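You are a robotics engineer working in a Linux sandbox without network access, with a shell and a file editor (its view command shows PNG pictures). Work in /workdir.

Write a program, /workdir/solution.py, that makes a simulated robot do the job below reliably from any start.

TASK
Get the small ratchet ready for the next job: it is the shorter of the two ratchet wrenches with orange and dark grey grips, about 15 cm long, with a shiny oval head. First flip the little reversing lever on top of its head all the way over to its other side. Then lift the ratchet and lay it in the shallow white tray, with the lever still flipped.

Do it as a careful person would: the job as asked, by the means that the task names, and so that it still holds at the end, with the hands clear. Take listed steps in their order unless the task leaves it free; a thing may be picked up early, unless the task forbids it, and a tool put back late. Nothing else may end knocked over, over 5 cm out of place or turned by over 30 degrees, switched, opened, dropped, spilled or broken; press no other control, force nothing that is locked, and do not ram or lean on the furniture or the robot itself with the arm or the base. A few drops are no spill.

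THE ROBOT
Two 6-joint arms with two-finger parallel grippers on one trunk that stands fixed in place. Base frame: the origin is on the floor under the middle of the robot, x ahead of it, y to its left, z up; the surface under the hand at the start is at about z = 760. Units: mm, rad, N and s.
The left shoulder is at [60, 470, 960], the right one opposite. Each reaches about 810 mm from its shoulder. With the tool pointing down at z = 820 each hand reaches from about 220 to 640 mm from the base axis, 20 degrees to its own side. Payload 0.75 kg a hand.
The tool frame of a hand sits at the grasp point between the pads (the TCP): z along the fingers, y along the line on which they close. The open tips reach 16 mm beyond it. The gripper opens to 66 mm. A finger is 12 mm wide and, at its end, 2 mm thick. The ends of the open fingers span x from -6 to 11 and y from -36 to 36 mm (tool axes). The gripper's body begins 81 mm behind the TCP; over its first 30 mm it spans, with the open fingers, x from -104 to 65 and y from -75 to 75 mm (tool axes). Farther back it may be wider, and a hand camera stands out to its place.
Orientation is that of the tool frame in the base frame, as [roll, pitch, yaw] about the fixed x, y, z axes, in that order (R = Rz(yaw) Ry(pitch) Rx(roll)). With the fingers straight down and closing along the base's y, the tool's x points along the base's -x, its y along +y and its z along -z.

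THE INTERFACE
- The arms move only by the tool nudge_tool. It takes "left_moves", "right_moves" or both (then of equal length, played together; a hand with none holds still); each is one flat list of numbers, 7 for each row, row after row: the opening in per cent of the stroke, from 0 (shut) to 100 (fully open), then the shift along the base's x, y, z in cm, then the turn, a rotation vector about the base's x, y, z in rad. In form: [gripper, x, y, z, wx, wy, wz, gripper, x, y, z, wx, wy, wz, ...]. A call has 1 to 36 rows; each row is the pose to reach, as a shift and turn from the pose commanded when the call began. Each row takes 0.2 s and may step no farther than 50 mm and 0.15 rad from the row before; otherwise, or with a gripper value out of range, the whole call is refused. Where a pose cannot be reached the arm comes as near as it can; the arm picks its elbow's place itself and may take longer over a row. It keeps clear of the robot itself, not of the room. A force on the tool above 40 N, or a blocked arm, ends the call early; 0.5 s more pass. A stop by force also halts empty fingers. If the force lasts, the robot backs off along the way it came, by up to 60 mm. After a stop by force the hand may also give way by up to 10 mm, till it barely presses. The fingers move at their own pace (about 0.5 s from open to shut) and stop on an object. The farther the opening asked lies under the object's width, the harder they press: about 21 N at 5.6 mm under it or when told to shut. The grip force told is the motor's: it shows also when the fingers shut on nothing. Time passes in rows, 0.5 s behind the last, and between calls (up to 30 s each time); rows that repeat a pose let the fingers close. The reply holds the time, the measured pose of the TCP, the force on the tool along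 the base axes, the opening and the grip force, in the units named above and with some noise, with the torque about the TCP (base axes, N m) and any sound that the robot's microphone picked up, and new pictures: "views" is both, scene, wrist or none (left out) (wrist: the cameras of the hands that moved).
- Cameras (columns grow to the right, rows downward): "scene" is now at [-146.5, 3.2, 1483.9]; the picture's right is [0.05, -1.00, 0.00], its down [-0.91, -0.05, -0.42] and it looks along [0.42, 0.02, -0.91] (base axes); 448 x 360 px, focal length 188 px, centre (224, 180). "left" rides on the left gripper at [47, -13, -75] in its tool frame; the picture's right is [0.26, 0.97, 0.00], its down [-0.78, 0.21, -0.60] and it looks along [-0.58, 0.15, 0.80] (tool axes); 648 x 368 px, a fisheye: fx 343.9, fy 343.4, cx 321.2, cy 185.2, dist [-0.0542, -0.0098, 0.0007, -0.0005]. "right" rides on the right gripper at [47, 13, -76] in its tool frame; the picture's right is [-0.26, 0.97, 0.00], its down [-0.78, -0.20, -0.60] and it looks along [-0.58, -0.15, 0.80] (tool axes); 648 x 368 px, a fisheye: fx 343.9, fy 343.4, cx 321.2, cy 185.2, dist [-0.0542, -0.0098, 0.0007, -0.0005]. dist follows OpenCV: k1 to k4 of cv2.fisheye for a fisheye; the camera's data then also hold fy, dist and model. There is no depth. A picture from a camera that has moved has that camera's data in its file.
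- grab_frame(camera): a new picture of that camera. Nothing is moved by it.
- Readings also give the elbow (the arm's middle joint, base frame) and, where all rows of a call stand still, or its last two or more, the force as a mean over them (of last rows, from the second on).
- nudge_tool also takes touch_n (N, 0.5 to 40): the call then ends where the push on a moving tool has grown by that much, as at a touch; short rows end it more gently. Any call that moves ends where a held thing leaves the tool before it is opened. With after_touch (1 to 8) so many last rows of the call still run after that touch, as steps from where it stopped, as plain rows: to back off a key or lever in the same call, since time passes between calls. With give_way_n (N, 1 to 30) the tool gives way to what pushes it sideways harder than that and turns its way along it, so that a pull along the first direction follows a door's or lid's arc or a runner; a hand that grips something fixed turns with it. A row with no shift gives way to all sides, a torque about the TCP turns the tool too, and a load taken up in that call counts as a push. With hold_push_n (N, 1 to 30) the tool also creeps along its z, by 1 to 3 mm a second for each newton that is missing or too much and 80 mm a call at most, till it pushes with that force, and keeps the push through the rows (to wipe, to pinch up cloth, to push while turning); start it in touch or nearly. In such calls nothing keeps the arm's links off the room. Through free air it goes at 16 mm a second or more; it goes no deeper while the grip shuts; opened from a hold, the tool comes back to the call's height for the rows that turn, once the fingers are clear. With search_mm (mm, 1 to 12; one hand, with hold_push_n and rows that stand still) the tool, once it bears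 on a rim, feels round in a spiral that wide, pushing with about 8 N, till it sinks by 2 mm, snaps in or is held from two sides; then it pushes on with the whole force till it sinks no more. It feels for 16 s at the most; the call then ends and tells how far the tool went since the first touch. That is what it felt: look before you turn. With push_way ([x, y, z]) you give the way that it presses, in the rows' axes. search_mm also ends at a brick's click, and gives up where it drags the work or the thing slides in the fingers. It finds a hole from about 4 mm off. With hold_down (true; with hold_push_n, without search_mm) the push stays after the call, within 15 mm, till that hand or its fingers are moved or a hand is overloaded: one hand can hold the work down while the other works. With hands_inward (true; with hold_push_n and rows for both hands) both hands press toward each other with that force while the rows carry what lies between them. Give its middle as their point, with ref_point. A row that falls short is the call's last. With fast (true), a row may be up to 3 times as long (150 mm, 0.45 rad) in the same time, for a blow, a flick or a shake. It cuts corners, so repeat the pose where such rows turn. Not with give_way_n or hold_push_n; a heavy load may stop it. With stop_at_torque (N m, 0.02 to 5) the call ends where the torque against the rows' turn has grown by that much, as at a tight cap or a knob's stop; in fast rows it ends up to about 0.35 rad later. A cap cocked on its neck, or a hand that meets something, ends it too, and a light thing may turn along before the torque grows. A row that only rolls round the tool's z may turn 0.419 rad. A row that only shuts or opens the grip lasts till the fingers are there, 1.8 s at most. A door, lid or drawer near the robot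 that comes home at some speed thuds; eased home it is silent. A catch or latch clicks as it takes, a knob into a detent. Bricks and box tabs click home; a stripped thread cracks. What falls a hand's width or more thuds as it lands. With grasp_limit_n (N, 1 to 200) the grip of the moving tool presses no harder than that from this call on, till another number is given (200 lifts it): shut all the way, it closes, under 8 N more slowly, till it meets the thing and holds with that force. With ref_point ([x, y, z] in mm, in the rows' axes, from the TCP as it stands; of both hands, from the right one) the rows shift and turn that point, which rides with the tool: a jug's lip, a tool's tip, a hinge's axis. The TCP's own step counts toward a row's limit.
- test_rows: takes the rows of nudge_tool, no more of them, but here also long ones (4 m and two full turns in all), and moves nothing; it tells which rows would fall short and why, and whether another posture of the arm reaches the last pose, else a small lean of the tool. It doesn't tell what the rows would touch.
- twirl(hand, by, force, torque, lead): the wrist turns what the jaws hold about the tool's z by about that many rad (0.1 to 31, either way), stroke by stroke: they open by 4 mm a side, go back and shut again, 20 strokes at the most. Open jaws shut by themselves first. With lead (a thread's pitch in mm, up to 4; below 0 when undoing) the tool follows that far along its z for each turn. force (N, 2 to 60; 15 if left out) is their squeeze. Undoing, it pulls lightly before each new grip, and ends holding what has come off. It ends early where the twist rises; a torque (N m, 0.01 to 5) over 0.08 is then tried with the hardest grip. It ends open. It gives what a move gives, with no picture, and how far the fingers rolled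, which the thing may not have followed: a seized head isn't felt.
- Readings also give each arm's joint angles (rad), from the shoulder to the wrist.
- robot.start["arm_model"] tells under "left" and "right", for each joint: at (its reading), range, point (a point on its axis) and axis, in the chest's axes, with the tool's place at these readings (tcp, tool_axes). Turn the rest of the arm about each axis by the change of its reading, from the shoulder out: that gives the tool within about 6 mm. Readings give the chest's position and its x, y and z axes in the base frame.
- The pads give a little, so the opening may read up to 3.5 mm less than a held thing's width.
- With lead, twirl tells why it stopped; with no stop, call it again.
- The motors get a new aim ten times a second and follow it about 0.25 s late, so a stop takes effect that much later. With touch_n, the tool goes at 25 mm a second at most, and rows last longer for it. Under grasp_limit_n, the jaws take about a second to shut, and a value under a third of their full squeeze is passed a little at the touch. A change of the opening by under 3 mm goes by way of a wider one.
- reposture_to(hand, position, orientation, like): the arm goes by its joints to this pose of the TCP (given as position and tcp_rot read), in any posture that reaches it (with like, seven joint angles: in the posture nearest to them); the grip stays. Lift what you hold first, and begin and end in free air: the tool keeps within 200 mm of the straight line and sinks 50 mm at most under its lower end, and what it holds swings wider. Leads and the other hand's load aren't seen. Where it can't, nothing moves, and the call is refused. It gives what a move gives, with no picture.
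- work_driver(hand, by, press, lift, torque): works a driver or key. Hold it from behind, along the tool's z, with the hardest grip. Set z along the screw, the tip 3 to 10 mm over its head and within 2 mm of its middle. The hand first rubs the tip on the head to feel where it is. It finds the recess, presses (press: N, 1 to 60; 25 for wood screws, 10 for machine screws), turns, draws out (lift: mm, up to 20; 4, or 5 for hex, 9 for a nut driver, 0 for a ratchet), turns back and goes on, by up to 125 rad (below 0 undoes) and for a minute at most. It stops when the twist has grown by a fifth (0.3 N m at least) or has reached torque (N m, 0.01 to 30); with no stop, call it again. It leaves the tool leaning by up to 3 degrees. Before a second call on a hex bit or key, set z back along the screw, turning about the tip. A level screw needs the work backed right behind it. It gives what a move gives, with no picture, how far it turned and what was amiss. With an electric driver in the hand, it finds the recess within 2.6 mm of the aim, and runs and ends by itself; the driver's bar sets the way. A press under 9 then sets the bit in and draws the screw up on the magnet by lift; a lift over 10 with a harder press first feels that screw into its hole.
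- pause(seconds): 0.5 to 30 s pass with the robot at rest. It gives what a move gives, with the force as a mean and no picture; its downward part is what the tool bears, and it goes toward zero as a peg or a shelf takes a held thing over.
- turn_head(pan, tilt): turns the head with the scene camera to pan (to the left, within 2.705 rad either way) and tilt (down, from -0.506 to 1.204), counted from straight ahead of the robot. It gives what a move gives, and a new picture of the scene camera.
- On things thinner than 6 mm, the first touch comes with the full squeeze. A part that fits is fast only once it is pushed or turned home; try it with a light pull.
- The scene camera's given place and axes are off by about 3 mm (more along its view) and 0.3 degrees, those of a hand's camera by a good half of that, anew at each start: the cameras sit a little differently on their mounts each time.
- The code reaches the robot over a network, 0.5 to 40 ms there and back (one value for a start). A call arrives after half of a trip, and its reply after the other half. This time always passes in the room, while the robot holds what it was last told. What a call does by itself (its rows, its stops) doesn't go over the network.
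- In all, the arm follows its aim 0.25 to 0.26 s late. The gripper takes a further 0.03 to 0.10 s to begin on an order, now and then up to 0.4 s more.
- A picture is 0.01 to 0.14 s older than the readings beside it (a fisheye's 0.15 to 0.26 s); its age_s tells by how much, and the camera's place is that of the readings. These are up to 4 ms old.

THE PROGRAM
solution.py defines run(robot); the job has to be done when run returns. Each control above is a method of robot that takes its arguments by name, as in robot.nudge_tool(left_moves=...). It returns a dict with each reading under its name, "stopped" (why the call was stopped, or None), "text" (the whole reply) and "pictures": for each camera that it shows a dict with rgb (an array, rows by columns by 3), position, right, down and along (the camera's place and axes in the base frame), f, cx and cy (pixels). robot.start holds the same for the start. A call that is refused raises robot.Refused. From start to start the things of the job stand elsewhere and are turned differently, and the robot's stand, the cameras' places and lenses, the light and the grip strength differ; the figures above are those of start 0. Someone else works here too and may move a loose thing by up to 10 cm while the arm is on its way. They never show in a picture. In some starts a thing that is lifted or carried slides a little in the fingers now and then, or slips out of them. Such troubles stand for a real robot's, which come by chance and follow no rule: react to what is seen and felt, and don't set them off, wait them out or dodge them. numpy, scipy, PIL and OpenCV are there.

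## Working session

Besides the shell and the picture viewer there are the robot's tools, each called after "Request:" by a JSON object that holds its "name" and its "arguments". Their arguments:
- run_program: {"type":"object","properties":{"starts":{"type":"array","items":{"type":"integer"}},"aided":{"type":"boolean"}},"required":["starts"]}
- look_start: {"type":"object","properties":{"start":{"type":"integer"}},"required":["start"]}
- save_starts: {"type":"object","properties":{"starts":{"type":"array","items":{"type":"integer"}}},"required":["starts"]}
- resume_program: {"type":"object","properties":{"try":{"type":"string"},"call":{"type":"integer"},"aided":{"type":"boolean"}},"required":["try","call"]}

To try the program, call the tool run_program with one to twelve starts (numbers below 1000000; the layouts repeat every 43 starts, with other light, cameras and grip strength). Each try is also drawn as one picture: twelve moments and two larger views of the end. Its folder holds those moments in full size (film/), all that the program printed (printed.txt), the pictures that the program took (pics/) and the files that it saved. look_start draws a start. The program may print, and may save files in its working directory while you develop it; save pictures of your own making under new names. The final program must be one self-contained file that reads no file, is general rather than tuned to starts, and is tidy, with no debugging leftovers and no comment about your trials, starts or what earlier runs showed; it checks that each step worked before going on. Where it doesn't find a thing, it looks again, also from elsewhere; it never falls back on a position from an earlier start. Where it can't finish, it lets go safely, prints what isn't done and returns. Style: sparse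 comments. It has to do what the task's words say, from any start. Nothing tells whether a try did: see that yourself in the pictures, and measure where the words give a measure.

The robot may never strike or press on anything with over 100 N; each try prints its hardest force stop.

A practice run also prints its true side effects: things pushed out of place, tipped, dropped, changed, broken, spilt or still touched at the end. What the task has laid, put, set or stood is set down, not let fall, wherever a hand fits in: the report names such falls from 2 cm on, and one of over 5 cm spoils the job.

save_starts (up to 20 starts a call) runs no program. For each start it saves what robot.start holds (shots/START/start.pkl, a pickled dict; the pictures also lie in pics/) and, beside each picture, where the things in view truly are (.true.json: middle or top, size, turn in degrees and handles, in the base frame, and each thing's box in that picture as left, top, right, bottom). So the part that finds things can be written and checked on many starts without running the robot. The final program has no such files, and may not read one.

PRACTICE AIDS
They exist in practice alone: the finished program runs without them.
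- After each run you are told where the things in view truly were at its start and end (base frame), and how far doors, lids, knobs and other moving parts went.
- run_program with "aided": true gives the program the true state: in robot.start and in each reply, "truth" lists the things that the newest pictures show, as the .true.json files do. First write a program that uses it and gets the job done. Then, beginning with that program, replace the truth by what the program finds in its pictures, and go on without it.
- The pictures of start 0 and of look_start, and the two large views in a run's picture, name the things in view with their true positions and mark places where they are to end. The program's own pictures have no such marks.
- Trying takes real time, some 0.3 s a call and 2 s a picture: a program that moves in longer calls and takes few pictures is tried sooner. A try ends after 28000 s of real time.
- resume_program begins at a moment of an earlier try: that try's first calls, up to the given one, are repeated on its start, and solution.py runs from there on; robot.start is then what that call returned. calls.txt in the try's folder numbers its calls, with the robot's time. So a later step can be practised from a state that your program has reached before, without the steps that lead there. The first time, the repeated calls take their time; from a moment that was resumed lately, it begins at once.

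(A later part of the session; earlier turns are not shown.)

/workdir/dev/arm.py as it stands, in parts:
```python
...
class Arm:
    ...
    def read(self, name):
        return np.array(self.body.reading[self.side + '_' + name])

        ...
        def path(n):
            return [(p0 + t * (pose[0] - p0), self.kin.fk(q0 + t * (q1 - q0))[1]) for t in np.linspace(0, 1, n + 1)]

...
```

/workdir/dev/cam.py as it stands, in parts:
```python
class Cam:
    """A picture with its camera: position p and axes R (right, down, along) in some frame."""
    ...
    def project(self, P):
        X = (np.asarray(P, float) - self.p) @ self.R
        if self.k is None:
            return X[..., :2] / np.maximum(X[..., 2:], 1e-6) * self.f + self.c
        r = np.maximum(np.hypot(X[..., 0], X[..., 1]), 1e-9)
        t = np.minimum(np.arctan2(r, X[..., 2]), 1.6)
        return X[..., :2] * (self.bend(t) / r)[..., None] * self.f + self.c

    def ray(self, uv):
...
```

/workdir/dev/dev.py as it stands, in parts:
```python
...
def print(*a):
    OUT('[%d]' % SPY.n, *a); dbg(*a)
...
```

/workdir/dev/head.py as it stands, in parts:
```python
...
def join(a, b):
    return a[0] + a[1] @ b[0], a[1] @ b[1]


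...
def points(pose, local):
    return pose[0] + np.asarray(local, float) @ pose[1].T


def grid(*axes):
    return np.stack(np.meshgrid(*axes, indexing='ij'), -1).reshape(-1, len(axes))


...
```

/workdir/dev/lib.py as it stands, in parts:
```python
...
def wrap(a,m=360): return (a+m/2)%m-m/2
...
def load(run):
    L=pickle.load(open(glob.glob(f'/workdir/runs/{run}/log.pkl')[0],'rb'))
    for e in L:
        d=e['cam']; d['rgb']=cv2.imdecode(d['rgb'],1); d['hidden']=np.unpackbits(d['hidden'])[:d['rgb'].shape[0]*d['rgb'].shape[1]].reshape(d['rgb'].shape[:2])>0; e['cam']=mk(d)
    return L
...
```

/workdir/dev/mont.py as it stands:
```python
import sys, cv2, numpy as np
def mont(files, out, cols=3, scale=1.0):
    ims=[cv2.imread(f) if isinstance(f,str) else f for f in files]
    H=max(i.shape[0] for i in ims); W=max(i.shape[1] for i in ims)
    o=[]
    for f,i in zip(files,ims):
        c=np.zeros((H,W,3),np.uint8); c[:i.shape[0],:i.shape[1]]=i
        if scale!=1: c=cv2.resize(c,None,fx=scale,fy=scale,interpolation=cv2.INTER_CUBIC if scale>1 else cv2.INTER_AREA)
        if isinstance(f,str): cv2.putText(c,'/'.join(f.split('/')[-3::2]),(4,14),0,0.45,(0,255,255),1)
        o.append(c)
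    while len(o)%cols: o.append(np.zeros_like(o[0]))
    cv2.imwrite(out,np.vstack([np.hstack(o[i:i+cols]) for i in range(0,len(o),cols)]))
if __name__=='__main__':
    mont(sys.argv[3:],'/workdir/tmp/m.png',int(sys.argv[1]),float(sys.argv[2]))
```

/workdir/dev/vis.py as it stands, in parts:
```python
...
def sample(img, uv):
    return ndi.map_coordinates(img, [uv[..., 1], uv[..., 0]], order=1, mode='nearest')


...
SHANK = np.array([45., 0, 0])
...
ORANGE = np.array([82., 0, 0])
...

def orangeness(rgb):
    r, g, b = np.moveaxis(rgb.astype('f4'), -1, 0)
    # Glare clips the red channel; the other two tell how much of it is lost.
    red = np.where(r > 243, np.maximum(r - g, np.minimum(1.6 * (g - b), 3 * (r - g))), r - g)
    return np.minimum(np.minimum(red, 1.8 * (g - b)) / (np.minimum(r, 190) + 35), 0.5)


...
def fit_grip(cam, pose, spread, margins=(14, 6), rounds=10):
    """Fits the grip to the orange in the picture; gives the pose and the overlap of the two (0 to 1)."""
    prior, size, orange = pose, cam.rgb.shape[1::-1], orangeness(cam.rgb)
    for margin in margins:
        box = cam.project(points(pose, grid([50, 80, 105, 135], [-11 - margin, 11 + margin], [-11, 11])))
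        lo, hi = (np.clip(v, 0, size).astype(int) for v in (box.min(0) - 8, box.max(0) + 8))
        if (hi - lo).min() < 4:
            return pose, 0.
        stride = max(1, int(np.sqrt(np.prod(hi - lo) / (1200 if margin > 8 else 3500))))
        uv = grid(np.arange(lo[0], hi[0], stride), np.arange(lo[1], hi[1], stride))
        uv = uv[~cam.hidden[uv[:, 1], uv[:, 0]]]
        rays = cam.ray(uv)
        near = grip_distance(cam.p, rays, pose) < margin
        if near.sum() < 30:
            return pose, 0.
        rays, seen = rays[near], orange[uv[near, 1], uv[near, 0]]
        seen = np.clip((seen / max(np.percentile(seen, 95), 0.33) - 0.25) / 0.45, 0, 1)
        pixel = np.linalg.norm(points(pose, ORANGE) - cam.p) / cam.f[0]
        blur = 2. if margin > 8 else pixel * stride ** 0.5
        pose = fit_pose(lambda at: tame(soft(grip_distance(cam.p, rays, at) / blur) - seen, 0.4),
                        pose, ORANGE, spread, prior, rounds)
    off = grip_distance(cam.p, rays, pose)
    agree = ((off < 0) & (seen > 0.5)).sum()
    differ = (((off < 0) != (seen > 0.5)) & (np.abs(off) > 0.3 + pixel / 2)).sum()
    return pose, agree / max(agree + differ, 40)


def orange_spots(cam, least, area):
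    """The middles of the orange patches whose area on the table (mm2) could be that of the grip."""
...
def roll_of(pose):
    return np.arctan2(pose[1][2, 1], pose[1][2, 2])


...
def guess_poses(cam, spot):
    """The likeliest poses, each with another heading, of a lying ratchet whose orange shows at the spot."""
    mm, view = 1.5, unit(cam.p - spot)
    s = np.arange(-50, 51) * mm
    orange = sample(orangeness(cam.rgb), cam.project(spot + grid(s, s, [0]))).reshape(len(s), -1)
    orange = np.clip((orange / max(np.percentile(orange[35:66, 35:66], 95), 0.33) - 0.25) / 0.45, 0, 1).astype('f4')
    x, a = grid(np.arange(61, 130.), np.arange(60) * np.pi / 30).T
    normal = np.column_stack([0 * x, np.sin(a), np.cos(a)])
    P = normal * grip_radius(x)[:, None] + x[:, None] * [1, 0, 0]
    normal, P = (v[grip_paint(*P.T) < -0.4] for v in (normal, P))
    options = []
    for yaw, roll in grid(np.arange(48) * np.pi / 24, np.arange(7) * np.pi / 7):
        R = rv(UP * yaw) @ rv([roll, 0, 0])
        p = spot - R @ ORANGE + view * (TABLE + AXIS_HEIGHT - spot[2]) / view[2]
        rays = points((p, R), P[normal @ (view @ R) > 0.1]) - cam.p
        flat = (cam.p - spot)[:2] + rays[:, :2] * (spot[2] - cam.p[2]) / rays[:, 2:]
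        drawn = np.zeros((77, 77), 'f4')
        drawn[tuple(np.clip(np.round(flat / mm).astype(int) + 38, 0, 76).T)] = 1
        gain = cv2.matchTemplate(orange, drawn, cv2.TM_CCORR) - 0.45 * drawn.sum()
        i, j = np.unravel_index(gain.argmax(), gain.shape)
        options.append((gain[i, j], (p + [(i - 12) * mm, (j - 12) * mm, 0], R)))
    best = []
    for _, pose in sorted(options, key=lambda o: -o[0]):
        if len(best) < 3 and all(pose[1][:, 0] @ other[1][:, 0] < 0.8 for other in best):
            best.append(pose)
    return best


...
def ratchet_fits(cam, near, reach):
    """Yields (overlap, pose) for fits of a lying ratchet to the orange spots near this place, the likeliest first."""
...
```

```bash
cd /workdir/dev; cat t33.py; echo ------; cat lib.py; echo ------; cat cam.py; echo -----; cat head.py; echo ----; cat dev.py; cat build.sh
```

```text
from lib import *
from PIL import Image
def pic(n):
    f = glob.glob('/workdir/runs/032_start1002/pics/%03d_*.json' % n)[0]
    d = json.load(open(f)); d['rgb'] = np.array(Image.open(f[:-5] + '.png')); return Cam(d)
L = [e for e in load('033_start1002') if e.get('tag', '').startswith('plate')]
def local(e): return join(inverse((e['cam'].p, e['cam'].R)), e['pose'])
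ref = {e['n']: local(e) for e in L}
ims = []
for n, r in ((83, 68), (86, 71), (89, 73), (92, 76), (98, 81), (104, 86), (107, 89), (112, 89), (118, 89), (122, 92), (165, 132), (167, 134), (170, 136), (174, 138), (179, 143), (182, 148), (185, 151), (201, 132)):
    cam = pic(n); p0 = join((cam.p, cam.R), ref[r])
    res = [find_plate(cam, p0, k) for k in (15, 40, 60)]
    pose, m = max(res, key=lambda f: f[1])
    print(n, ['%.2f' % f[1] for f in res], LEVER_ANGLES[lever_votes(cam, pose).argmax()])
    im = rect(cam, pose, mm=.15); cv2.putText(im, '%d %.2f' % (n, m), (4, 14), 0, .5, (0, 255, 255), 1); ims.append(im)
mont(ims, '/workdir/tmp/m.png', 9)
------
import pickle, json, glob, time, sys
sys.path.insert(0,'/workdir/dev')
from mont import mont
for f in ('head','kinc','cam','vis'): exec(open(f'/workdir/dev/{f}.py').read())
np.set_printoptions(precision=2, suppress=True, linewidth=170)
def tool(s,h): return np.array(s[h+'_position']),Rot.from_euler('xyz',s[h+'_tcp_rot']).as_matrix()
def start(i): return pickle.load(open(f'/workdir/shots/{i}/start.pkl','rb'))
def true(i):
    T=json.load(open(f'/workdir/shots/{i}/pics/000_scene.true.json'))['things']
    return [x for x in T if x['name']=='small ratchet'][0],[x for x in T if x['name']=='spares tray' and 'centre' in x][0]
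def mk(d):
    c=Cam.__new__(Cam); c.__dict__=d; return c
def wrap(a,m=360): return (a+m/2)%m-m/2
def dbg(*a,**k): pass
def load(run):
    L=pickle.load(open(glob.glob(f'/workdir/runs/{run}/log.pkl')[0],'rb'))
    for e in L:
        d=e['cam']; d['rgb']=cv2.imdecode(d['rgb'],1); d['hidden']=np.unpackbits(d['hidden'])[:d['rgb'].shape[0]*d['rgb'].shape[1]].reshape(d['rgb'].shape[:2])>0; e['cam']=mk(d)
    return L
def bgr(e,txt=True):
    im=e['cam'].rgb[:,:,::-1].copy()
    if txt: cv2.putText(im,'%d %s'%(e['n'],e.get('tag','')),(4,360),0,.6,(0,255,255),2)
    return im
def rect(cam,pose,z=-5.65,mm=.1,marks=True,gain=True):
    x,y=np.meshgrid(np.arange(-14,28,mm),np.arange(-13,13,mm),indexing='ij')
    uv=cam.project(points(pose,np.stack([x,y,x*0+z],-1))).astype('f4')
    im=cv2.remap(cam.rgb[:,:,::-1],uv,None,cv2.INTER_CUBIC)
    if gain: im=np.clip((im/np.percentile(im,97))**.6*255,0,255).astype('u1')
    if marks:
        for (cx,cy,r) in ((0,0,6.4),(9.24,6.79,1.29),(9.24,-6.79,1.29),(14.2,0,2.98)):
            for a in np.arange(0,6.28,.4): im[int((cx+r*np.cos(a)+14)/mm):,int((cy+r*np.sin(a)+13)/mm):][:2,:2]=(0,0,255)
    return np.ascontiguousarray(im)
------
class Cam:
    """A picture with its camera: position p and axes R (right, down, along) in some frame."""

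    def __init__(self, pic):
        self.rgb = np.ascontiguousarray(pic['rgb'][:, :, :3])
        self.p = np.array(pic['position'], float)
        self.R = Rot.from_matrix(np.column_stack([pic['right'], pic['down'], pic['along']])).as_matrix()
        self.f = np.array([pic['f'], pic.get('fy', pic['f'])], float)
        self.k = np.array(pic['dist'], float) if pic.get('model') == 'fisheye' else None
        self.c = np.array([pic['cx'], pic['cy']], float) - (0.5 if self.k is None else 0)
        self.hidden = np.zeros(self.rgb.shape[:2], bool)

    def bend(self, t):
        s = t * t
        return t * (1 + s * (self.k[0] + s * (self.k[1] + s * (self.k[2] + s * self.k[3]))))

    def project(self, P):
        X = (np.asarray(P, float) - self.p) @ self.R
        if self.k is None:
            return X[..., :2] / np.maximum(X[..., 2:], 1e-6) * self.f + self.c
        r = np.maximum(np.hypot(X[..., 0], X[..., 1]), 1e-9)
        t = np.minimum(np.arctan2(r, X[..., 2]), 1.6)
        return X[..., :2] * (self.bend(t) / r)[..., None] * self.f + self.c

    def ray(self, uv):
        m = (np.asarray(uv, float) - self.c) / self.f
        r = np.maximum(np.hypot(m[..., 0], m[..., 1]), 1e-9)
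        if self.k is None:
            t = np.arctan(r)
        else:
            t = r.copy()
            for _ in range(8):
                t = np.minimum(t + r - self.bend(t), 1.6)
        return np.concatenate([m * (np.sin(t) / r)[..., None], np.cos(t)[..., None]], -1) @ self.R.T

    def on_plane(self, uv, z):
        d = self.ray(uv)
        return self.p + d * ((z - self.p[2]) / np.minimum(d[..., 2], -1e-3))[..., None]

    def shows(self, P):
        """Which of these points lie in the picture and aren't hidden."""
        uv = self.project(P)
        return ndi.map_coordinates(~self.hidden, [uv[..., 1], uv[..., 0]], order=0)

    def within(self, p, R):
        """The same picture with the camera's place given in the frame (p, R)."""
        c = copy.copy(self)
        c.p, c.R = R.T @ (self.p - p), R.T @ self.R
        return c
-----
"""Flips the small ratchet's reversing lever and lays the ratchet in the white tray.

The ratchet lies on its lever, so one hand holds it up while a fingertip of the other pushes the lever over.
The arms' readings are coarse, so every close move is aimed with the moving hand's own camera.
A pose is a pair (position, rotation matrix); lengths are in mm.
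"""
import copy
import re

import cv2
import numpy as np
from scipy import ndimage as ndi
from scipy.spatial.transform import Rotation as Rot

UP = np.array([0, 0, 1.])
STROKE = 66.
TABLE = 760.
RIM = TABLE + 22


class Trouble(Exception):
    pass


# ---------------------------------------------------------------- geometry

def unit(v):
    v = np.asarray(v, float)
    return v / np.linalg.norm(v)


def level(v):
    return unit([v[0], v[1], 0])


def rv(v):
    return cv2.Rodrigues(np.asarray(v, float))[0]


def logr(R):
    return Rot.from_matrix(R).as_rotvec()


def frame(z, x):
    z = unit(z)
    x = unit(x - np.dot(x, z) * z)
    return np.column_stack([x, np.cross(z, x), z])


def join(a, b):
    return a[0] + a[1] @ b[0], a[1] @ b[1]


def inverse(a):
    return -a[1].T @ a[0], a[1].T


def points(pose, local):
    return pose[0] + np.asarray(local, float) @ pose[1].T


def grid(*axes):
    return np.stack(np.meshgrid(*axes, indexing='ij'), -1).reshape(-1, len(axes))


def corner(a, b, r):
    """Signed distance to the quadrant a < 0, b < 0, rounded by r."""
    return np.hypot(np.maximum(a + r, 0), np.maximum(b + r, 0)) + np.minimum(np.maximum(a, b) + r, 0) - r


----


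import pickle, time, traceback
np.set_printoptions(precision=1, suppress=True, linewidth=170)
LOG = []
SPY = None
def dbg(*a):
    if SPY.n >= len(SPY.old) - 1: OUT('[%d]' % SPY.n, *a, file=DBG, flush=True)
OUT, DBG = print, open('dbg.txt', 'w')
def print(*a):
    OUT('[%d]' % SPY.n, *a); dbg(*a)
def pack(r): return dict(r, pictures={k: dict(p, rgb=cv2.imencode('.png', np.asarray(p['rgb']))[1]) for k, p in (r.get('pictures') or {}).items()})
def unpack(r): return dict(r, pictures={k: dict(p, rgb=cv2.imdecode(p['rgb'], 1)) for k, p in r['pictures'].items()})
class Spy:
    def __init__(s, robot):
        s.r = robot; s.start = robot.start; s.Refused = robot.Refused; s.truth = robot.start.get('truth', []); s.n = 0; s.last = robot.start; s.replies = [pack(robot.start)]; s.old = []
        if RESUME:
            import glob
            s.old = pickle.load(open(glob.glob('/workdir/runs/%s*/replies.pkl' % RESUME[0])[0], 'rb'))[:RESUME[1] + 1]
            s.replies = s.old[:1]; s.start = unpack(s.old[0])
    def __getattr__(s, name):
        def call(**kw):
            s.n += 1
            if s.n < len(s.old):
                assert s.old[s.n]['name'] == name, (s.n, name)
                r = unpack(s.old[s.n])
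            else: r = getattr(s.r, name)(**kw)
            s.replies.append(dict(pack(r), name=name))
            if 'truth' in r and r.get('pictures'): s.truth = r['truth']
            if 'left_position' in r: s.last = r
            if r['stopped'] and 'touch_n' not in kw: dbg('   STOP', r['stopped'])
            for l in r['text'].split('\n'):
                if any(w in l.lower() for w in ('out of reach', 'heard', 'short')): dbg('   >', l[:200])
            return r
        return call
    def thing(s, name):
        for x in s.truth:
            if x['name'] == name: return x
        return {}
def keep(kind, arm, cam):
    LOG.append(dict(kind=kind, n=SPY.n, cam=dict(cam.__dict__), truth=SPY.truth, side=arm and arm.side, tool=arm and arm.pose, width=arm and arm.width, held=arm and arm.held, opening=arm and arm.opening))
def truth(tag, arm, ratchet, blind=False):
    local = join(inverse(arm.pose), ratchet)
    if not blind: LOG[-1].update(tag=tag, pose=ratchet)
    dbg(tag, arm.side, 'shank in tool', points(local, SHANK), 'X', local[1][:, 0] * 57.3, 'roll %.0f' % np.degrees(roll_of(ratchet)), 'at', points(ratchet, SHANK), 'true', SPY.thing('small ratchet').get('centre'), 'lever', SPY.thing('small ratchet reverse lever').get('now'))
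def plate(tag, arm, ratchet):
    LOG[-1].update(tag=tag, pose=ratchet, now=SPY.thing('small ratchet reverse lever').get('now'))
    t = join(inverse(ratchet), arm.pose)
    dbg(tag, 'corner', (points(t, TIP + [0, arm.opening / 2, 0]) - PIVOT) * [1, 1, -1], 'tilt', t[1][:2, 2] * 57.3, 'w', arm.width, 'lever', LOG[-1]['now'], 'at', points(ratchet, PIVOT))
def tray_truth(tray):
    LOG[-1].update(tag='tray', pose=tray)
    dbg('tray', tray[0], 'yaw %.1f' % np.degrees(np.arctan2(tray[1][1, 0], tray[1][0, 0])), 'true', [x['centre'] for x in SPY.truth if x['name'] == 'spares tray' and 'centre' in x])
real_run = run
def run(robot):
    global SPY
    SPY = Spy(robot)
    try: real_run(SPY)
    except Exception: print(traceback.format_exc()[-1500:])
    finally:
        for e in LOG:
            e['cam']['rgb'] = cv2.imencode('.png', e['cam']['rgb'])[1]; e['cam']['hidden'] = np.packbits(e['cam']['hidden'])
        pickle.dump(SPY.replies, open('replies.pkl', 'wb')); pickle.dump(LOG, open('log.pkl', 'wb')); print('end t', SPY.last['t'], 'calls', SPY.n, 'pictures', len(LOG))
cd /workdir/dev; (cat head.py kinc.py cam.py vis.py arm.py job.py; echo; echo "RESUME = ${1:-None}"; cat dev.py $2) > ../solution.py; python3 -c "import ast;ast.parse(open('/workdir/solution.py').read())"
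```

```bash
cd /workdir/dev; cat arm.py; cat t21.py; echo -----; cat t22.py; ls /workdir/runs | tail -30; ls /workdir/runs/036_start1036/pics | head -60
```

```text
# ---------------------------------------------------------------- the arms

BITE = np.array([0, 0, 5.])
GRIPPER = np.vstack([grid([-104, 75], [-80, 80], [-70, -140]), [[0, 0, -260], [0, 0, 16]]])


def hand_roll(held):
    """How far the held ratchet's socket points away from the wrist."""
    return np.arctan2(held[1][1, 2], -held[1][2, 2])


def between_pads(held):
    R = frame(held[1][:, 2], held[1][:, 0] * [1, 0, 1])
    return points(held, SHANK) * [1, 0, 1] - R @ SHANK, R


class Body:
    """The robot, its latest readings and its two arms."""

    def __init__(self, robot):
        self.robot, self.reading, self.sounds = robot, robot.start, []
        self.arms = [Arm(self, side) for side in ('left', 'right')]

    def act(self, control, **arguments):
        self.reading = getattr(self.robot, control)(**arguments)
        self.sounds += re.findall(r'\w+', str(self.reading.get('heard', '')))
        for arm in self.arms:
            if arm.held and arm.width < 5:
                arm.held = None
                raise Trouble('the ratchet has slipped out of the fingers')

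    def other(self, arm):
        return self.arms[arm is self.arms[0]]

    def nearest(self, place):
        return min(self.arms, key=lambda arm: arm.distance(place))

    def holder(self):
        return next((arm for arm in self.arms if arm.held), None)


class Arm:
    def __init__(self, body, side):
        self.body, self.side = body, side
        self.kin = Kin(body.reading, side)
        self.opening = STROKE
        self.held = self.view = None
        self.mount = Cam(body.reading['pictures'][side]).within(*self.pose)
        self.shift = np.zeros(3)
        self.reserve = 28.

    def read(self, name):
        return np.array(self.body.reading[self.side + '_' + name])

    @property
    def pose(self):
        return self.read('position'), Rot.from_euler('xyz', self.read('tcp_rot')).as_matrix()

    @property
    def q(self):
        return self.read('joint angles')[Kin.USED]

    @property
    def width(self):
        return float(self.read('gripper_width'))

    def distance(self, place):
        return np.linalg.norm(place[:2] - self.kin.shoulder[:2])

    def outline(self):
        """Convex bodies that enclose the gripper and what it holds."""
        bodies = [GRIPPER] + ([points(self.held, grid([-15, 135], [-11, 11], [-11, 11]))] if self.held else [])
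        return [points(self.pose, P) for P in bodies]

    def rows(self, steps, **options):
        """Plays (shift, turn) rows and tells whether they were stopped."""
        rows = [float(v) for d, w in steps for v in (self.opening / STROKE * 100, *(np.asarray(d) / 10), *w)]
        self.body.act('nudge_tool', **{self.side + '_moves': rows}, **options)
        return bool(self.body.reading['stopped'])

    def blocked(self):
        """Near full stretch the joints' friction reads as a large force, so later poses keep the arm more bent."""
        if self.kin.spare(self.pose) < 60:
            self.reserve = min(self.reserve + 10, 60)
        return Trouble('the %s hand was stopped' % self.side)

    def by(self, shift, turn=(0, 0, 0), step=25., **options):
        shift, turn = np.asarray(shift, float), np.asarray(turn, float)
        n = int(np.clip(np.ceil(max(np.linalg.norm(shift) / step, np.linalg.norm(turn) / 0.12)), 1, 35))
        return self.rows([(shift * min(i, n) / n, turn * min(i, n) / n) for i in range(1, n + 2)], **options)

    def go(self, pose, tries=2, within=2.5, step=15.):
        """A short straight move; a second try takes up what the soft joints left."""
        for _ in range(tries):
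            p, R = self.pose
            shift, turn = pose[0] - p, logr(pose[1] @ R.T)
            if np.linalg.norm(shift) < within and np.linalg.norm(turn) < 0.03:
                return
            if self.by(shift, turn, step):
                raise self.blocked()

    def travel(self, pose):
        """A long straight move; the hand turns as its joints would, so that none runs into a stop."""
        q0, q1, p0 = self.q, self.kin.ik(pose), self.pose[0]

        def path(n):
            return [(p0 + t * (pose[0] - p0), self.kin.fk(q0 + t * (q1 - q0))[1]) for t in np.linspace(0, 1, n + 1)]

        rough = path(12)
        turning = max(np.linalg.norm(logr(a[1] @ b[1].T)) for a, b in zip(rough, rough[1:]))
        way = path(int(max(np.linalg.norm(pose[0] - p0) / 30, 12 * turning / 0.125)) + 1)
        for i in range(0, len(way) - 1, 22):
            (p, R), *part = way[i:i + 23]
            if self.rows([(at - p, logr(axes @ R.T)) for at, axes in part + part[-1:]]):
                raise self.blocked()

    def creep(self, point, target):
        """Brings a point of the tool to a near target, if it can by waist and wrist alone; the other joints stick."""
        free = [0, 3, 4, 5]
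        for _ in range(4):
            error, q = target - points(self.pose, point), self.q
            if np.linalg.norm(error) < 0.5:
                return
            J = self.kin.jacobian(q)[:, free]
            J[:3] += np.cross(J[3:].T, self.pose[1] @ point).T
            step = np.zeros(6)
            step[free] = np.linalg.lstsq(J * np.repeat([1, 15], 3)[:, None], np.r_[error, 0, 0, 0], rcond=None)[0]
            (p0, R0), (p1, R1) = self.kin.fk(q), self.kin.fk(q + step)
            easy = np.abs(step).max() < 0.25 and self.kin.margin(q + step) > 0.05
            if self.by(*((p1 - p0, logr(R1 @ R0.T)) if easy else (error,)), step=5):
                raise self.blocked()

    def touch_down(self, floor):
        """Lowers the hand till it touches, which it should do at about this height. Friction can feign a touch."""
        stalls = 0
        for _ in range(12):
            before = self.pose[0][2]
            touched = self.by(-UP * (max(before - floor, 0) + 25), step=5, touch_n=8 + 3 * stalls)
            height = self.pose[0][2]
            stalls = stalls + 1 if height > before - 2 else 0
            dbg('touch', touched, 'left %.1f' % (height - floor), self.read('ft_force'))
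            if touched and height < floor + (11 if stalls > 1 else 5):
                return
            if stalls > 3 or height < floor - 30:
                break
        raise Trouble('the %s hand does not come down where it should' % self.side)

    def drawn_in(self, p, R):
        """This pose, shifted toward the shoulder as far as it takes to keep the arm bent."""
        return p - level(self.kin.wrist((p, R))) * max(self.reserve - self.kin.spare((p, R)), 0), R

    def back_out(self, way):
        p, R = self.pose
        self.by(self.drawn_in(p - way * R[:, 2], R)[0] - p, step=15)

    def rise(self, height):
        p, R = self.pose
        if p[2] < height - 10:
            self.go(self.drawn_in(np.r_[p[:2], height], R), within=12)

    def grip(self, opening):
        self.opening = float(opening)
        self.rows([(np.zeros(3), np.zeros(3))] * 2)

    def aim(self, place, R, offset, wrist=None):
        """The pose with axes near R that has the place at this offset in the tool frame.

        It leans outward as far as the reach asks, and stays on the same side of the wrist's stop as the given angle.
        """
        outward = np.cross(level(place - self.kin.shoulder), UP)
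        for lean in np.arange(0, 0.6, 0.02):
            axes = rv(outward * lean) @ R
            pose = place - axes @ offset, axes
            if self.kin.spare(pose) > self.reserve + np.clip((pose[0][2] - RIM - 20) / 4, 0, 20):
                break
        q = self.kin.ik(pose)[5]
        near = q if wrist is None else wrist + (q - wrist + np.pi) % (2 * np.pi) - np.pi
        return pose[0], axes @ rv([0, 0, self.kin.way * (np.clip(near, self.kin.lo[5] + 0.1, self.kin.hi[5] - 0.1) - q)])

    def park(self):
        self.rise(TABLE + 110)
        x, z = (410, TABLE + 140) if self.held else (330, TABLE + 260)
        pose = np.array([x, 0.72 * self.kin.shoulder[1], z]), frame(-UP, np.array([-1., 0, 0]))
        posture = self.kin.ik(pose)
        if np.abs(self.q - posture).max() > 0.1:
            self.travel(pose)
        if np.abs(self.q - posture).max() > 0.4:
            self.body.act('reposture_to', hand=self.side, position=pose[0].tolist(), orientation=[np.pi, 0, np.pi],
                          like=np.insert(posture, 2, 0).tolist())

    def look(self):
        """A new picture, with the camera placed in the base frame as this arm reads it."""
        cam = Cam(self.body.robot.grab_frame(camera=self.side)['pictures'][self.side])
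        cam.p, cam.R = self.mount.p + self.shift, self.mount.R
        cam.hidden = finger_mask(cam, self.width)
        cam.p, cam.R = join(self.pose, (cam.p, cam.R))
        keep('look', self, cam)
        self.view = cam
        return cam

    def calibrate(self):
        """Finds the camera's true place on the hand from pictures of the fingers against the table."""
        views = [(self.mount, STROKE)]
        for opening in (30, 50):
            self.grip(opening)
            cam = copy.copy(self.look())
            cam.p, cam.R = self.mount.p, self.mount.R
            views.append((cam, opening))
        self.shift = mount_shift(views)
        dbg('calibrate', self.side, self.shift @ self.mount.R, *[(mount_shift([v]) - self.shift) @ self.mount.R for v in views])

    def grasp_pose(self, ratchet, most_lean, back=(0, 0, 0), wrist=None):
        """From above; over a ratchet on its side the hand leans toward the socket, which leaves the lever free."""
        tail, roll = level(ratchet[1][:, 0]), roll_of(ratchet)
        lean = np.sign(roll) * np.clip(abs(roll) - 1.35, 0, most_lean)
        return self.aim(points(ratchet, SHANK), rv(tail * lean) @ frame(-UP, tail), BITE + back, wrist)

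    def check_grasp(self):
        """Measures how the ratchet sits in the fingers."""
        cam, shank, best = self.look(), points(self.held, SHANK), (0.75, self.held)
        for droop in (0, -0.3, 0.3, -0.6, 0.6):
            R = rv([0, droop, 0]) @ self.held[1]
            ratchet, overlap = fit_grip(cam, join(self.pose, (shank - R @ SHANK, R)), [6, 2, 4, 0.15, 0.1, 0.05])
            truth('held %.2f' % overlap, self, ratchet)
            if overlap > best[0]:
                best = overlap, join(inverse(self.pose), ratchet)
            if overlap > 0.92:
                break
        self.held = best[1]

    def carrying(self, point, place, tail, lean=0.):
        """The tool pose that has the held ratchet level, with a point of it at the place."""
        R = rv(tail * lean) @ frame(tail, -UP) @ frame(self.held[1][:, 0], UP).T
        return place - R @ points(self.held, point), R

    def put_down(self, floor, opening):
        """Lowers the ratchet till it rests, lets go, and gives its pose."""
        self.touch_down(floor)
        ratchet, self.held = join(self.pose, self.held), None
        truth('down', self, ratchet, True)
        self.grip(opening)
        self.back_out(45)
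        self.rise(TABLE + 75)
        return ratchet
exec(open('lib.py').read())
import os
np.set_printoptions(precision=1)
exec(open('arm.py').read().split('def hand_roll')[0])
M=[]
def dbg(*a): M.append(a[0])
E=[]
for i in sorted(int(d) for d in os.listdir('/workdir/shots')):
    s=start(i)
    try: r,t=true(i)
    except Exception as ex: print(i,'no truth'); continue
    c=Cam(s['pictures']['scene']); c.hidden=shadow(c,[points(tool(s,h),GRIPPER) for h in ('left','right')])
    f=find_tray(c,np.array([430,0]),420); edge=table_edge(c)
    a=np.radians(r['yaw']); o=np.array(r['centre'])+23*np.array([np.cos(a),np.sin(a),0])
    spots = [(p[0] + doubt, p) for least, doubt in ((0.28, 0), (0.2, 5000)) for p in orange_spots(c, least, (70, 2000))]
    pl=[p for _,p in sorted(spots,key=lambda s:s[0]) if -10<p[0]-edge<300 and abs(p[1])<450]
    tried=[]
    for p in pl:
        if all(np.linalg.norm(p-q)>35 for q in tried): tried.append(p)
    rank=[k for k,p in enumerate(tried) if np.linalg.norm((p-o)[:2])<45]
    if not f: print(i,'no tray',M[-1]); continue
    d=f[0]-t['centre']; e=[d[0],d[1],wrap(np.degrees(np.arctan2(f[1][1,0],f[1][0,0]))-t['yaw'],180)]; E.append(e)
    if abs(e[2])>4 or rank[:1]!=[0] or float(M[-1].split()[-1])<1.45: print(i,np.array(e),M[-1],'rank',rank,len(tried),'edge',edge,'seen',c.shows(o[None]))
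E=np.array(E); print(len(E),E.mean(0),E.std(0),np.abs(E).max(0))
-----
exec(open('lib.py').read())
new=orangeness
def old(rgb):
    r, g, b = np.moveaxis(rgb.astype('f4'), -1, 0)
    return np.minimum(r - g, 1.8 * (g - b)) / (r + 35)
ims=[]
for i in (500005,500014,500016,500037):
    s=start(i); c=Cam(s['pictures']['scene']); im=cv2.resize(c.rgb[:,:,::-1],None,fx=4,fy=4,interpolation=cv2.INTER_CUBIC); edge=table_edge(c)
    for orangeness,least,col,rad in ((old,.28,(255,0,0),10),(new,.28,(0,0,255),14),(new,.2,(0,255,255),18)):
        for p in orange_spots(c,least,(70,2000)):
            if -10<p[0]-edge<300: cv2.circle(im,tuple((c.project(p)*4+2).astype(int).tolist()),rad,col,1)
    ims.append(im[500:900,500:1300])
mont(ims,'../tmp/m.png',2)
034_start1017
034_start1018
034_start1019
034_start1020
034_start1021
034_start1022
035_start1023
035_start1024
035_start1025
035_start1026
035_start1027
035_start1028
035_start1029
035_start1030
035_start1031
035_start1032
035_start1033
035_start1034
036_start1035
036_start1036
036_start1037
036_start1038
036_start1039
036_start1040
036_start1041
036_start1042
036_start2046
036_start3070
036_start4111
036_start5203
000_left.json
000_left.png
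000_right.json
000_right.png
000_scene.json
000_scene.png
005_left.json
005_left.png
007_left.json
007_left.png
009_right.json
009_right.png
011_right.json
011_right.png
012_scene.json
012_scene.png
014_left.json
014_left.png
018_left.json
018_left.png
024_scene.json
024_scene.png
026_left.json
026_left.png
030_left.json
030_left.png
037_scene.json
037_scene.png
039_left.json
039_left.png
042_left.json
042_left.png
048_scene.json
048_scene.png
050_left.json
050_left.png
054_left.json
054_left.png
061_scene.json
061_scene.png
063_left.json
063_left.png
067_left.json
067_left.png
074_scene.json
074_scene.png
076_left.json
076_left.png
079_left.json
079_left.png
085_scene.json
085_scene.png
087_left.json
087_left.png
091_left.json
091_left.png
093_left.json
093_left.png
100_scene.json
100_scene.png
```

```bash
cd /workdir/dev; cat > t34.py <<'E'
from lib import *
from PIL import Image
def pic(run, n):
    f = glob.glob('/workdir/runs/%s/pics/%03d_*.json' % (run, n))[0]
    d = json.load(open(f)); d['rgb'] = np.array(Image.open(f[:-5] + '.png')); return Cam(d)
if __name__ == '__main__':
    ims = []
    for run, ns in (('036_start1036', (14, 18, 30, 42)), ('036_start2046', (14, 18, 31, 43))):
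        for n in ns:
            try: cam = pic(run, n)
            except Exception as e: print(run, n, e); continue
            fits = []
            for s in orange_spots(cam, 0.27, (80, 1600)):
                fits += list(ratchet_fits(cam, s, 5))
            fits.sort(key=lambda f: -f[0])
            print(run, n, 'max', cam.rgb.reshape(-1, 3).max(0), np.percentile(cam.rgb.reshape(-1, 3), 99.9, axis=0), ['%.2f' % f[0] for f in fits[:4]])
            if not fits: continue
            pose = fits[0][1]
            for y in (-3, 0, 3):
                uv = np.round(cam.project(points(pose, [[x, y, 10] for x in (78, 86, 94, 100)]))).astype(int)
                print('    ', [tuple(cam.rgb[v, u]) for u, v in uv if 0 <= v < 368 and 0 <= u < 648])
            c = cam.project(points(pose, ORANGE)).astype(int)
            im = np.pad(cam.rgb[:, :, ::-1], ((100, 100), (100, 100), (0, 0)))[c[1]:c[1] + 200, c[0]:c[0] + 200]
            o = np.pad(np.clip(orangeness(cam.rgb) * 510, 0, 255).astype('u1'), 100)[c[1]:c[1] + 200, c[0]:c[0] + 200]
            ims.append(np.vstack([im, np.dstack([o] * 3)]))
    mont(ims, '/workdir/tmp/m.png', 8)
E
python3 t34.py 2>&1 | sed 's/np.uint8(\([0-9]*\))/\1/g'
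```

```text
036_start1036 14 max [230 228 229] [225. 226. 227.] ['0.98', '0.97', '0.94', '0.78']
     [(225, 152, 97), (225, 149, 94), (225, 158, 107), (225, 162, 113)]
     [(222, 123, 62), (198, 120, 67), (192, 125, 76), (177, 121, 78)]
     [(162, 70, 21), (61, 36, 22), (73, 47, 32), (57, 43, 32)]
036_start1036 18 max [241 243 243] [236. 237. 238.] ['0.79', '0.78', '0.76', '0.67']
     [(232, 165, 117), (233, 173, 127), (232, 159, 107), (232, 157, 105)]
     [(138, 89, 58), (142, 93, 61), (164, 102, 61), (206, 130, 76)]
     [(53, 39, 33), (61, 47, 40), (58, 45, 39), (57, 47, 39)]
036_start1036 30 max [234 235 237] [232. 232. 234.] ['0.77', '0.77', '0.76', '0.66']
     [(227, 170, 125), (226, 176, 135), (226, 167, 121), (225, 158, 108)]
     [(176, 116, 76), (210, 138, 88), (204, 128, 76), (217, 132, 77)]
     [(61, 46, 40), (60, 46, 39), (61, 49, 41), (61, 49, 41)]
036_start1036 42 max [248 248 251] [246. 247. 249.] ['0.78', '0.78', '0.77', '0.67']
     [(238, 176, 129), (239, 181, 135), (240, 169, 118), (231, 165, 112)]
     [(159, 107, 71), (162, 107, 71), (210, 131, 80), (95, 69, 50)]
     [(57, 42, 35), (64, 50, 43), (60, 48, 41), (56, 47, 40)]
036_start2046 14 max [255 255 255] [255. 255. 255.] ['0.99', '0.99', '0.97', '0.78']
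     [(255, 163, 89), (253, 168, 101), (255, 175, 105), (255, 170, 98)]
     [(239, 119, 48), (124, 81, 51), (121, 80, 51), (190, 117, 66)]
     [(97, 44, 18), (53, 41, 35), (52, 41, 36), (58, 46, 38)]
036_start2046 18 max [255 255 255] [255. 255. 255.] ['0.55', '0.54', '0.50', '0.48']
     [(60, 45, 36), (59, 42, 36), (75, 59, 53), (79, 67, 59)]
     [(65, 46, 39), (80, 60, 52), (92, 74, 66), (105, 77, 61)]
     [(85, 57, 47), (96, 75, 65), (175, 121, 81), (254, 185, 117)]
036_start2046 31 max [255 255 255] [255. 255. 255.] ['0.72', '0.70', '0.70', '0.54']
     [(247, 179, 121), (249, 174, 115), (99, 93, 83), (100, 94, 83)]
     [(85, 69, 60), (85, 68, 58), (79, 72, 64), (69, 65, 58)]
     [(51, 37, 31), (55, 44, 38), (43, 36, 32), (43, 40, 34)]
036_start2046 43 max [255 255 255] [255. 255. 255.] ['0.78', '0.76', '0.73', '0.60']
     [(255, 204, 147), (255, 202, 144), (120, 111, 97), (115, 108, 94)]
     [(110, 82, 60), (131, 92, 66), (89, 82, 73), (87, 83, 74)]
     [(65, 51, 43), (64, 52, 45), (58, 50, 44), (57, 53, 45)]
```

View /workdir/tmp/m.png

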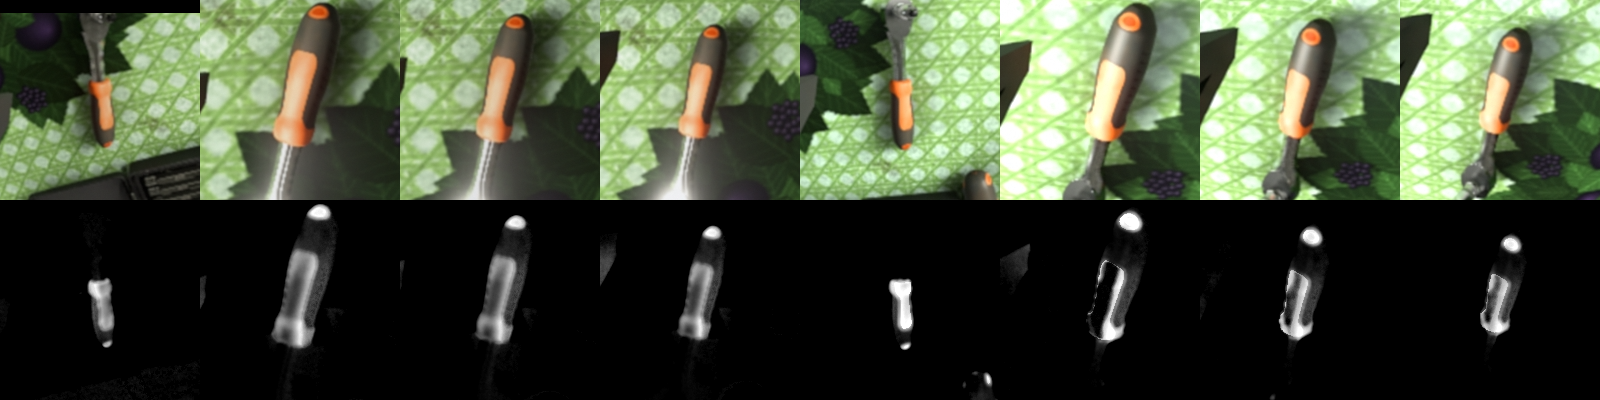

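```bash
cd /workdir/dev; cat > t35.py <<'E'
from t34 import *
for run, n in (('036_start1036', 18), ('036_start2046', 18), ('036_start2046', 31)):
    cam = pic(run, n)
    fits = []
    for s in orange_spots(cam, 0.27, (80, 1600)): fits += list(ratchet_fits(cam, s, 5))
    pose = max(fits, key=lambda f: f[0])[1]
    c = cam.project(points(pose, ORANGE)).astype(int)
    print(run, n, c)
    for dv in (-10, 10):
        print('  ', ' '.join('%d,%d,%d' % tuple(cam.rgb[c[1] + dv, c[0] + du]) for du in range(-22, 24, 3)))
    print('   col max', cam.rgb.max((0, 2))[::40], 'row max', cam.rgb.max((1, 2))[::30])
E
python3 t35.py
```

```text
036_start1036 18 [306 108]
   155,173,137 143,157,113 131,108,73 228,190,145 232,199,159 233,206,170 233,206,170 235,199,161 232,179,134 233,160,107 190,126,82 81,59,47 65,50,43 49,35,30 39,27,22 38,29,23
   116,128,78 159,131,94 232,193,149 234,205,165 234,210,174 233,201,165 232,183,140 233,160,111 204,127,77 93,63,47 64,49,43 49,34,30 43,30,26 47,41,33 62,64,47 54,56,42
   col max [133 238 235 238 239 233 232 237 226 169 168 198 191 214 194 234 226] row max [243 232 237 238 234 234 234 238 238 236 231 224 235]
036_start2046 18 [287 147]
   189,232,139 190,231,139 188,226,136 186,221,137 201,233,157 191,206,151 241,235,187 254,255,208 255,254,215 255,255,220 255,254,212 255,249,197 254,225,168 255,208,144 210,151,103 99,77,65
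   202,249,156 182,222,132 190,222,146 222,239,184 161,151,111 255,254,206 254,255,216 255,255,223 255,255,217 255,255,203 255,241,185 255,216,155 168,120,83 96,75,65 77,57,50 56,39,33
   col max [255 255 255 255 255 255 255 255 255 255 255 255 255 255 255 255 255] row max [255 255 255 255 255 255 255 255 255 255 255 255 115]
036_start2046 31 [281 160]
   187,223,142 199,230,158 195,195,136 255,228,174 255,241,191 254,244,197 255,243,198 255,228,178 253,202,143 253,181,115 153,105,72 81,67,58 63,51,44 51,40,36 51,44,37 63,67,51
   169,198,126 180,182,133 250,236,185 255,250,199 255,249,201 255,241,192 255,227,175 255,202,145 141,101,71 84,68,60 65,46,40 47,32,27 51,47,33 76,89,56 76,92,56 87,106,74
   col max [255 255 255 255 255 255 255 255 255 255 255 255 255 255 255 233 255] row max [255 255 255 255 255 255 255 255 255 255 255 201 105]
```

```bash
cd /workdir/dev; cp vis.py old/vis_036.py; python3 - <<'E'
s = open('vis.py').read()
s = s.replace('''def orangeness(rgb):
    r, g, b = np.moveaxis(rgb.astype('f4'), -1, 0)
    # Glare clips the red channel; the other two tell how much of it is lost.
    red = np.where(r > 243, np.maximum(r - g, np.minimum(1.6 * (g - b), 3 * (r - g))), r - g)
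''', '''def glare(rgb):
    """The pixels whose red is clipped, so that they may be orange though they look pale."""
    r, g = rgb[..., 0].astype('f4'), rgb[..., 1]
    return (r > 0.945 * max(np.percentile(r, 99.8), 215)) & (r > g - 6)


def orangeness(rgb):
    r, g, b = np.moveaxis(rgb.astype('f4'), -1, 0)
    red = np.where(glare(rgb), np.maximum(r - g, np.minimum(1.6 * (g - b), 3 * (r - g))), r - g)
''')
s = s.replace('''    prior, size, orange = pose, cam.rgb.shape[1::-1], orangeness(cam.rgb)
''', '''    prior, size, orange = pose, cam.rgb.shape[1::-1], orangeness(cam.rgb)
    unknown = cam.hidden | (glare(cam.rgb) & (orange < 0.33))
''')
s = s.replace('''        uv = uv[~cam.hidden[uv[:, 1], uv[:, 0]]]
        rays = cam.ray(uv)
        near =''', '''        uv = uv[~unknown[uv[:, 1], uv[:, 0]]]
        rays = cam.ray(uv)
        near =''')
s = s.replace('''    orange = sample(orangeness(cam.rgb), cam.project(spot + grid(s, s, [0]))).reshape(len(s), -1)
''', '''    orange = np.maximum(orangeness(cam.rgb), 0.2 * glare(cam.rgb))
    orange = sample(orange, cam.project(spot + grid(s, s, [0]))).reshape(len(s), -1)
''')
open('vis.py', 'w').write(s)
E
diff vis.py old/vis_036.py | head -50
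cat > t36.py <<'E'
from t34 import *
import os
for run in ('036_start1036', '036_start2046'):
    for f in sorted(glob.glob('/workdir/runs/%s/pics/*t.json' % run)):
        n = int(os.path.basename(f)[:3])
        if n < 13: continue
        cam = pic(run, n)
        fits = []
        for s in orange_spots(cam, 0.27, (80, 1600)): fits += list(ratchet_fits(cam, s, 5))
        fits.sort(key=lambda f: -f[0])
        if not fits: print(run, n, 'none'); continue
        o, pose = fits[0]
        print(run, n, '%.2f' % o, points(pose, SHANK), 'yaw %.0f roll %.0f' % (np.degrees(np.arctan2(pose[1][1, 0], pose[1][0, 0])), wrap(np.degrees(roll_of(pose)), 180)), 'other', ['%.2f' % f[0] for f in fits if np.linalg.norm(f[1][0] - pose[0]) > 30][:2])
E
python3 t36.py
```

```text
122,127d121
< def glare(rgb):
<     """The pixels whose red is clipped, so that they may be orange though they look pale."""
<     r, g = rgb[..., 0].astype('f4'), rgb[..., 1]
<     return (r > 0.945 * max(np.percentile(r, 99.8), 215)) & (r > g - 6)
< 
< 
130c124,125
<     red = np.where(glare(rgb), np.maximum(r - g, np.minimum(1.6 * (g - b), 3 * (r - g))), r - g)
---
>     # Glare clips the red channel; the other two tell how much of it is lost.
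>     red = np.where(r > 243, np.maximum(r - g, np.minimum(1.6 * (g - b), 3 * (r - g))), r - g)
164d158
<     unknown = cam.hidden | (glare(cam.rgb) & (orange < 0.33))
172c166
<         uv = uv[~unknown[uv[:, 1], uv[:, 0]]]
---
>         uv = uv[~cam.hidden[uv[:, 1], uv[:, 0]]]
213,214c207
<     orange = np.maximum(orangeness(cam.rgb), 0.2 * glare(cam.rgb))
<     orange = sample(orange, cam.project(spot + grid(s, s, [0]))).reshape(len(s), -1)
---
>     orange = sample(orangeness(cam.rgb), cam.project(spot + grid(s, s, [0]))).reshape(len(s), -1)
036_start1036 14 0.99 [470.9   72.45 765.84] yaw -23 roll -18 other ['0.80', '0.80']
036_start1036 18 0.96 [477.19  71.16 768.37] yaw -23 roll -26 other ['0.72']
036_start1036 26 0.99 [469.77  74.64 765.86] yaw -23 roll -20 other ['0.81', '0.81']
036_start1036 30 0.94 [476.72  70.15 768.23] yaw -23 roll -24 other ['0.69']
036_start1036 39 0.97 [472.22  70.75 766.73] yaw -23 roll -21 other ['0.80', '0.79']
036_start1036 42 0.95 [475.36  68.64 767.78] yaw -23 roll -24 other ['0.73']
036_start1036 50 0.99 [471.28  72.57 765.48] yaw -24 roll -20 other ['0.80', '0.80']
036_start1036 54 0.95 [477.66  71.42 768.84] yaw -23 roll -26 other ['0.67']
036_start1036 63 0.99 [470.22  73.66 765.99] yaw -23 roll -19 other ['0.80', '0.79']
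036_start1036 67 0.95 [476.3   70.36 768.9 ] yaw -23 roll -25 other ['0.67']
036_start1036 76 0.97 [471.92  71.42 768.25] yaw -23 roll -19 other ['0.77', '0.77']
036_start1036 79 0.95 [474.7   68.39 768.14] yaw -23 roll -23 other ['0.78', '0.72']
036_start1036 87 0.98 [471.12  71.77 765.29] yaw -23 roll -19 other ['0.82', '0.80']
036_start1036 91 0.97 [477.34  71.39 767.97] yaw -23 roll -27 other ['0.75']
036_start1036 93 0.75 [558.78  48.84 780.25] yaw 158 roll -29 other []
036_start1036 102 0.99 [469.8   73.76 767.41] yaw -23 roll -20 other ['0.81', '0.78']
036_start1036 106 0.98 [476.64  70.76 767.25] yaw -23 roll -26 other ['0.75']
036_start1036 109 0.71 [549.91  45.21 757.36] yaw 158 roll 10 other []
036_start1036 118 0.98 [472.1   71.89 768.41] yaw -23 roll -21 other ['0.82', '0.80']
036_start1036 120 0.94 [475.61  68.32 767.33] yaw -23 roll -25 other ['0.73']
036_start1036 128 0.98 [471.55  71.75 763.46] yaw -23 roll -19 other ['0.84', '0.80']
036_start1036 131 0.96 [477.97  71.26 767.97] yaw -23 roll -26 other ['0.74']
036_start1036 139 0.99 [470.16  74.17 765.8 ] yaw -23 roll -20 other ['0.81', '0.79']
036_start1036 142 0.95 [477.1   70.45 769.09] yaw -23 roll -25 other ['0.70']
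036_start1036 150 0.97 [471.88  71.54 768.43] yaw -23 roll -20 other ['0.78', '0.77']
036_start1036 152 0.97 [474.81  68.45 769.  ] yaw -23 roll -24 other ['0.74', '0.74']
036_start2046 14 0.99 [423.   175.3  766.79] yaw -21 roll -21 other ['0.83', '0.80']
036_start2046 18 0.95 [413.44 181.43 763.43] yaw -21 roll -26 other ['0.64']
036_start2046 27 0.99 [423.24 174.37 769.62] yaw -21 roll -21 other ['0.84', '0.82']
036_start2046 31 0.96 [415.   181.96 761.56] yaw -21 roll -24 other ['0.67']
036_start2046 40 1.00 [422.24 175.36 764.53] yaw -20 roll -19 other ['0.81', '0.79']
036_start2046 43 0.96 [415.09 181.46 761.03] yaw -21 roll -24 other ['0.69']
036_start2046 51 0.99 [422.09 175.62 769.58] yaw -21 roll -21 other ['0.79', '0.77']
036_start2046 55 0.94 [413.53 180.37 764.04] yaw -21 roll -27 other ['0.71']
036_start2046 64 0.99 [425.02 173.98 764.85] yaw -21 roll -21 other ['0.82', '0.81']
036_start2046 68 0.95 [414.37 181.61 761.16] yaw -21 roll -24 other ['0.66']
036_start2046 71 0.99 [410.01 179.23 766.57] yaw -21 roll -26 other ['0.83']
036_start2046 83 none
036_start2046 97 0.92 [346.23  35.32 770.93] yaw -31 roll -19 other ['0.91', '0.87']
036_start2046 100 0.94 [336.55  38.21 770.43] yaw -31 roll -19 other ['0.60']
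036_start2046 103 0.96 [331.25  35.32 770.06] yaw -32 roll -23 other ['0.63']
036_start2046 112 0.95 [339.9   31.49 780.15] yaw -29 roll -18 other ['0.92', '0.88']
036_start2046 115 0.94 [339.53  37.75 771.12] yaw -31 roll -16 other ['0.91', '0.90']
036_start2046 121 0.93 [342.97  30.38 777.33] yaw -29 roll -18 other ['0.82', '0.81']
036_start2046 123 0.97 [336.09  36.79 770.14] yaw -31 roll -20 other ['0.66']
036_start2046 130 0.92 [576.52 308.85 774.63] yaw 161 roll 23 other ['0.91', '0.91']
036_start2046 134 0.79 [730.3  307.83 782.66] yaw 35 roll -4 other ['0.78', '0.77']
036_start2046 136 0.80 [632.45 311.03 763.72] yaw -167 roll -4 other ['0.78', '0.75']
036_start2046 139 0.97 [331.82  12.47 781.98] yaw -30 roll -16 other ['0.86', '0.84']
036_start2046 142 0.98 [335.71  15.8  761.79] yaw -30 roll -23 other ['0.71']
036_start2046 151 0.98 [339.22  31.09 780.29] yaw -29 roll -18 other ['0.85', '0.81']
036_start2046 153 0.89 [338.37  38.18 769.57] yaw -31 roll -18 other ['0.56']
036_start2046 160 0.94 [342.27  30.86 775.27] yaw -28 roll -19 other ['0.82', '0.81']
036_start2046 162 0.91 [333.81  37.5  768.57] yaw -30 roll -20 other ['0.44']
036_start2046 169 0.92 [580.2  313.84 770.89] yaw 161 roll 24 other ['0.87', '0.85']
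036_start2046 172 0.79 [726.14 305.09 787.48] yaw 35 roll -1 other ['0.77', '0.77']
036_start2046 174 0.79 [779.31 349.84 785.91] yaw -151 roll 3 other ['0.78', '0.77']
036_start2046 178 0.88 [343.25  22.82 791.68] yaw -23 roll -33 other ['0.82', '0.79']
036_start2046 180 0.98 [339.15  32.91 776.64] yaw -30 roll -17 other ['0.89', '0.88']
036_start2046 182 0.93 [336.02  37.26 769.8 ] yaw -30 roll -18 other ['0.82', '0.80']
036_start2046 189 0.96 [335.28  28.22 792.13] yaw -27 roll -18 other ['0.90', '0.87']
036_start2046 191 0.91 [338.62  37.38 770.26] yaw -31 roll -19 other ['0.55']
```

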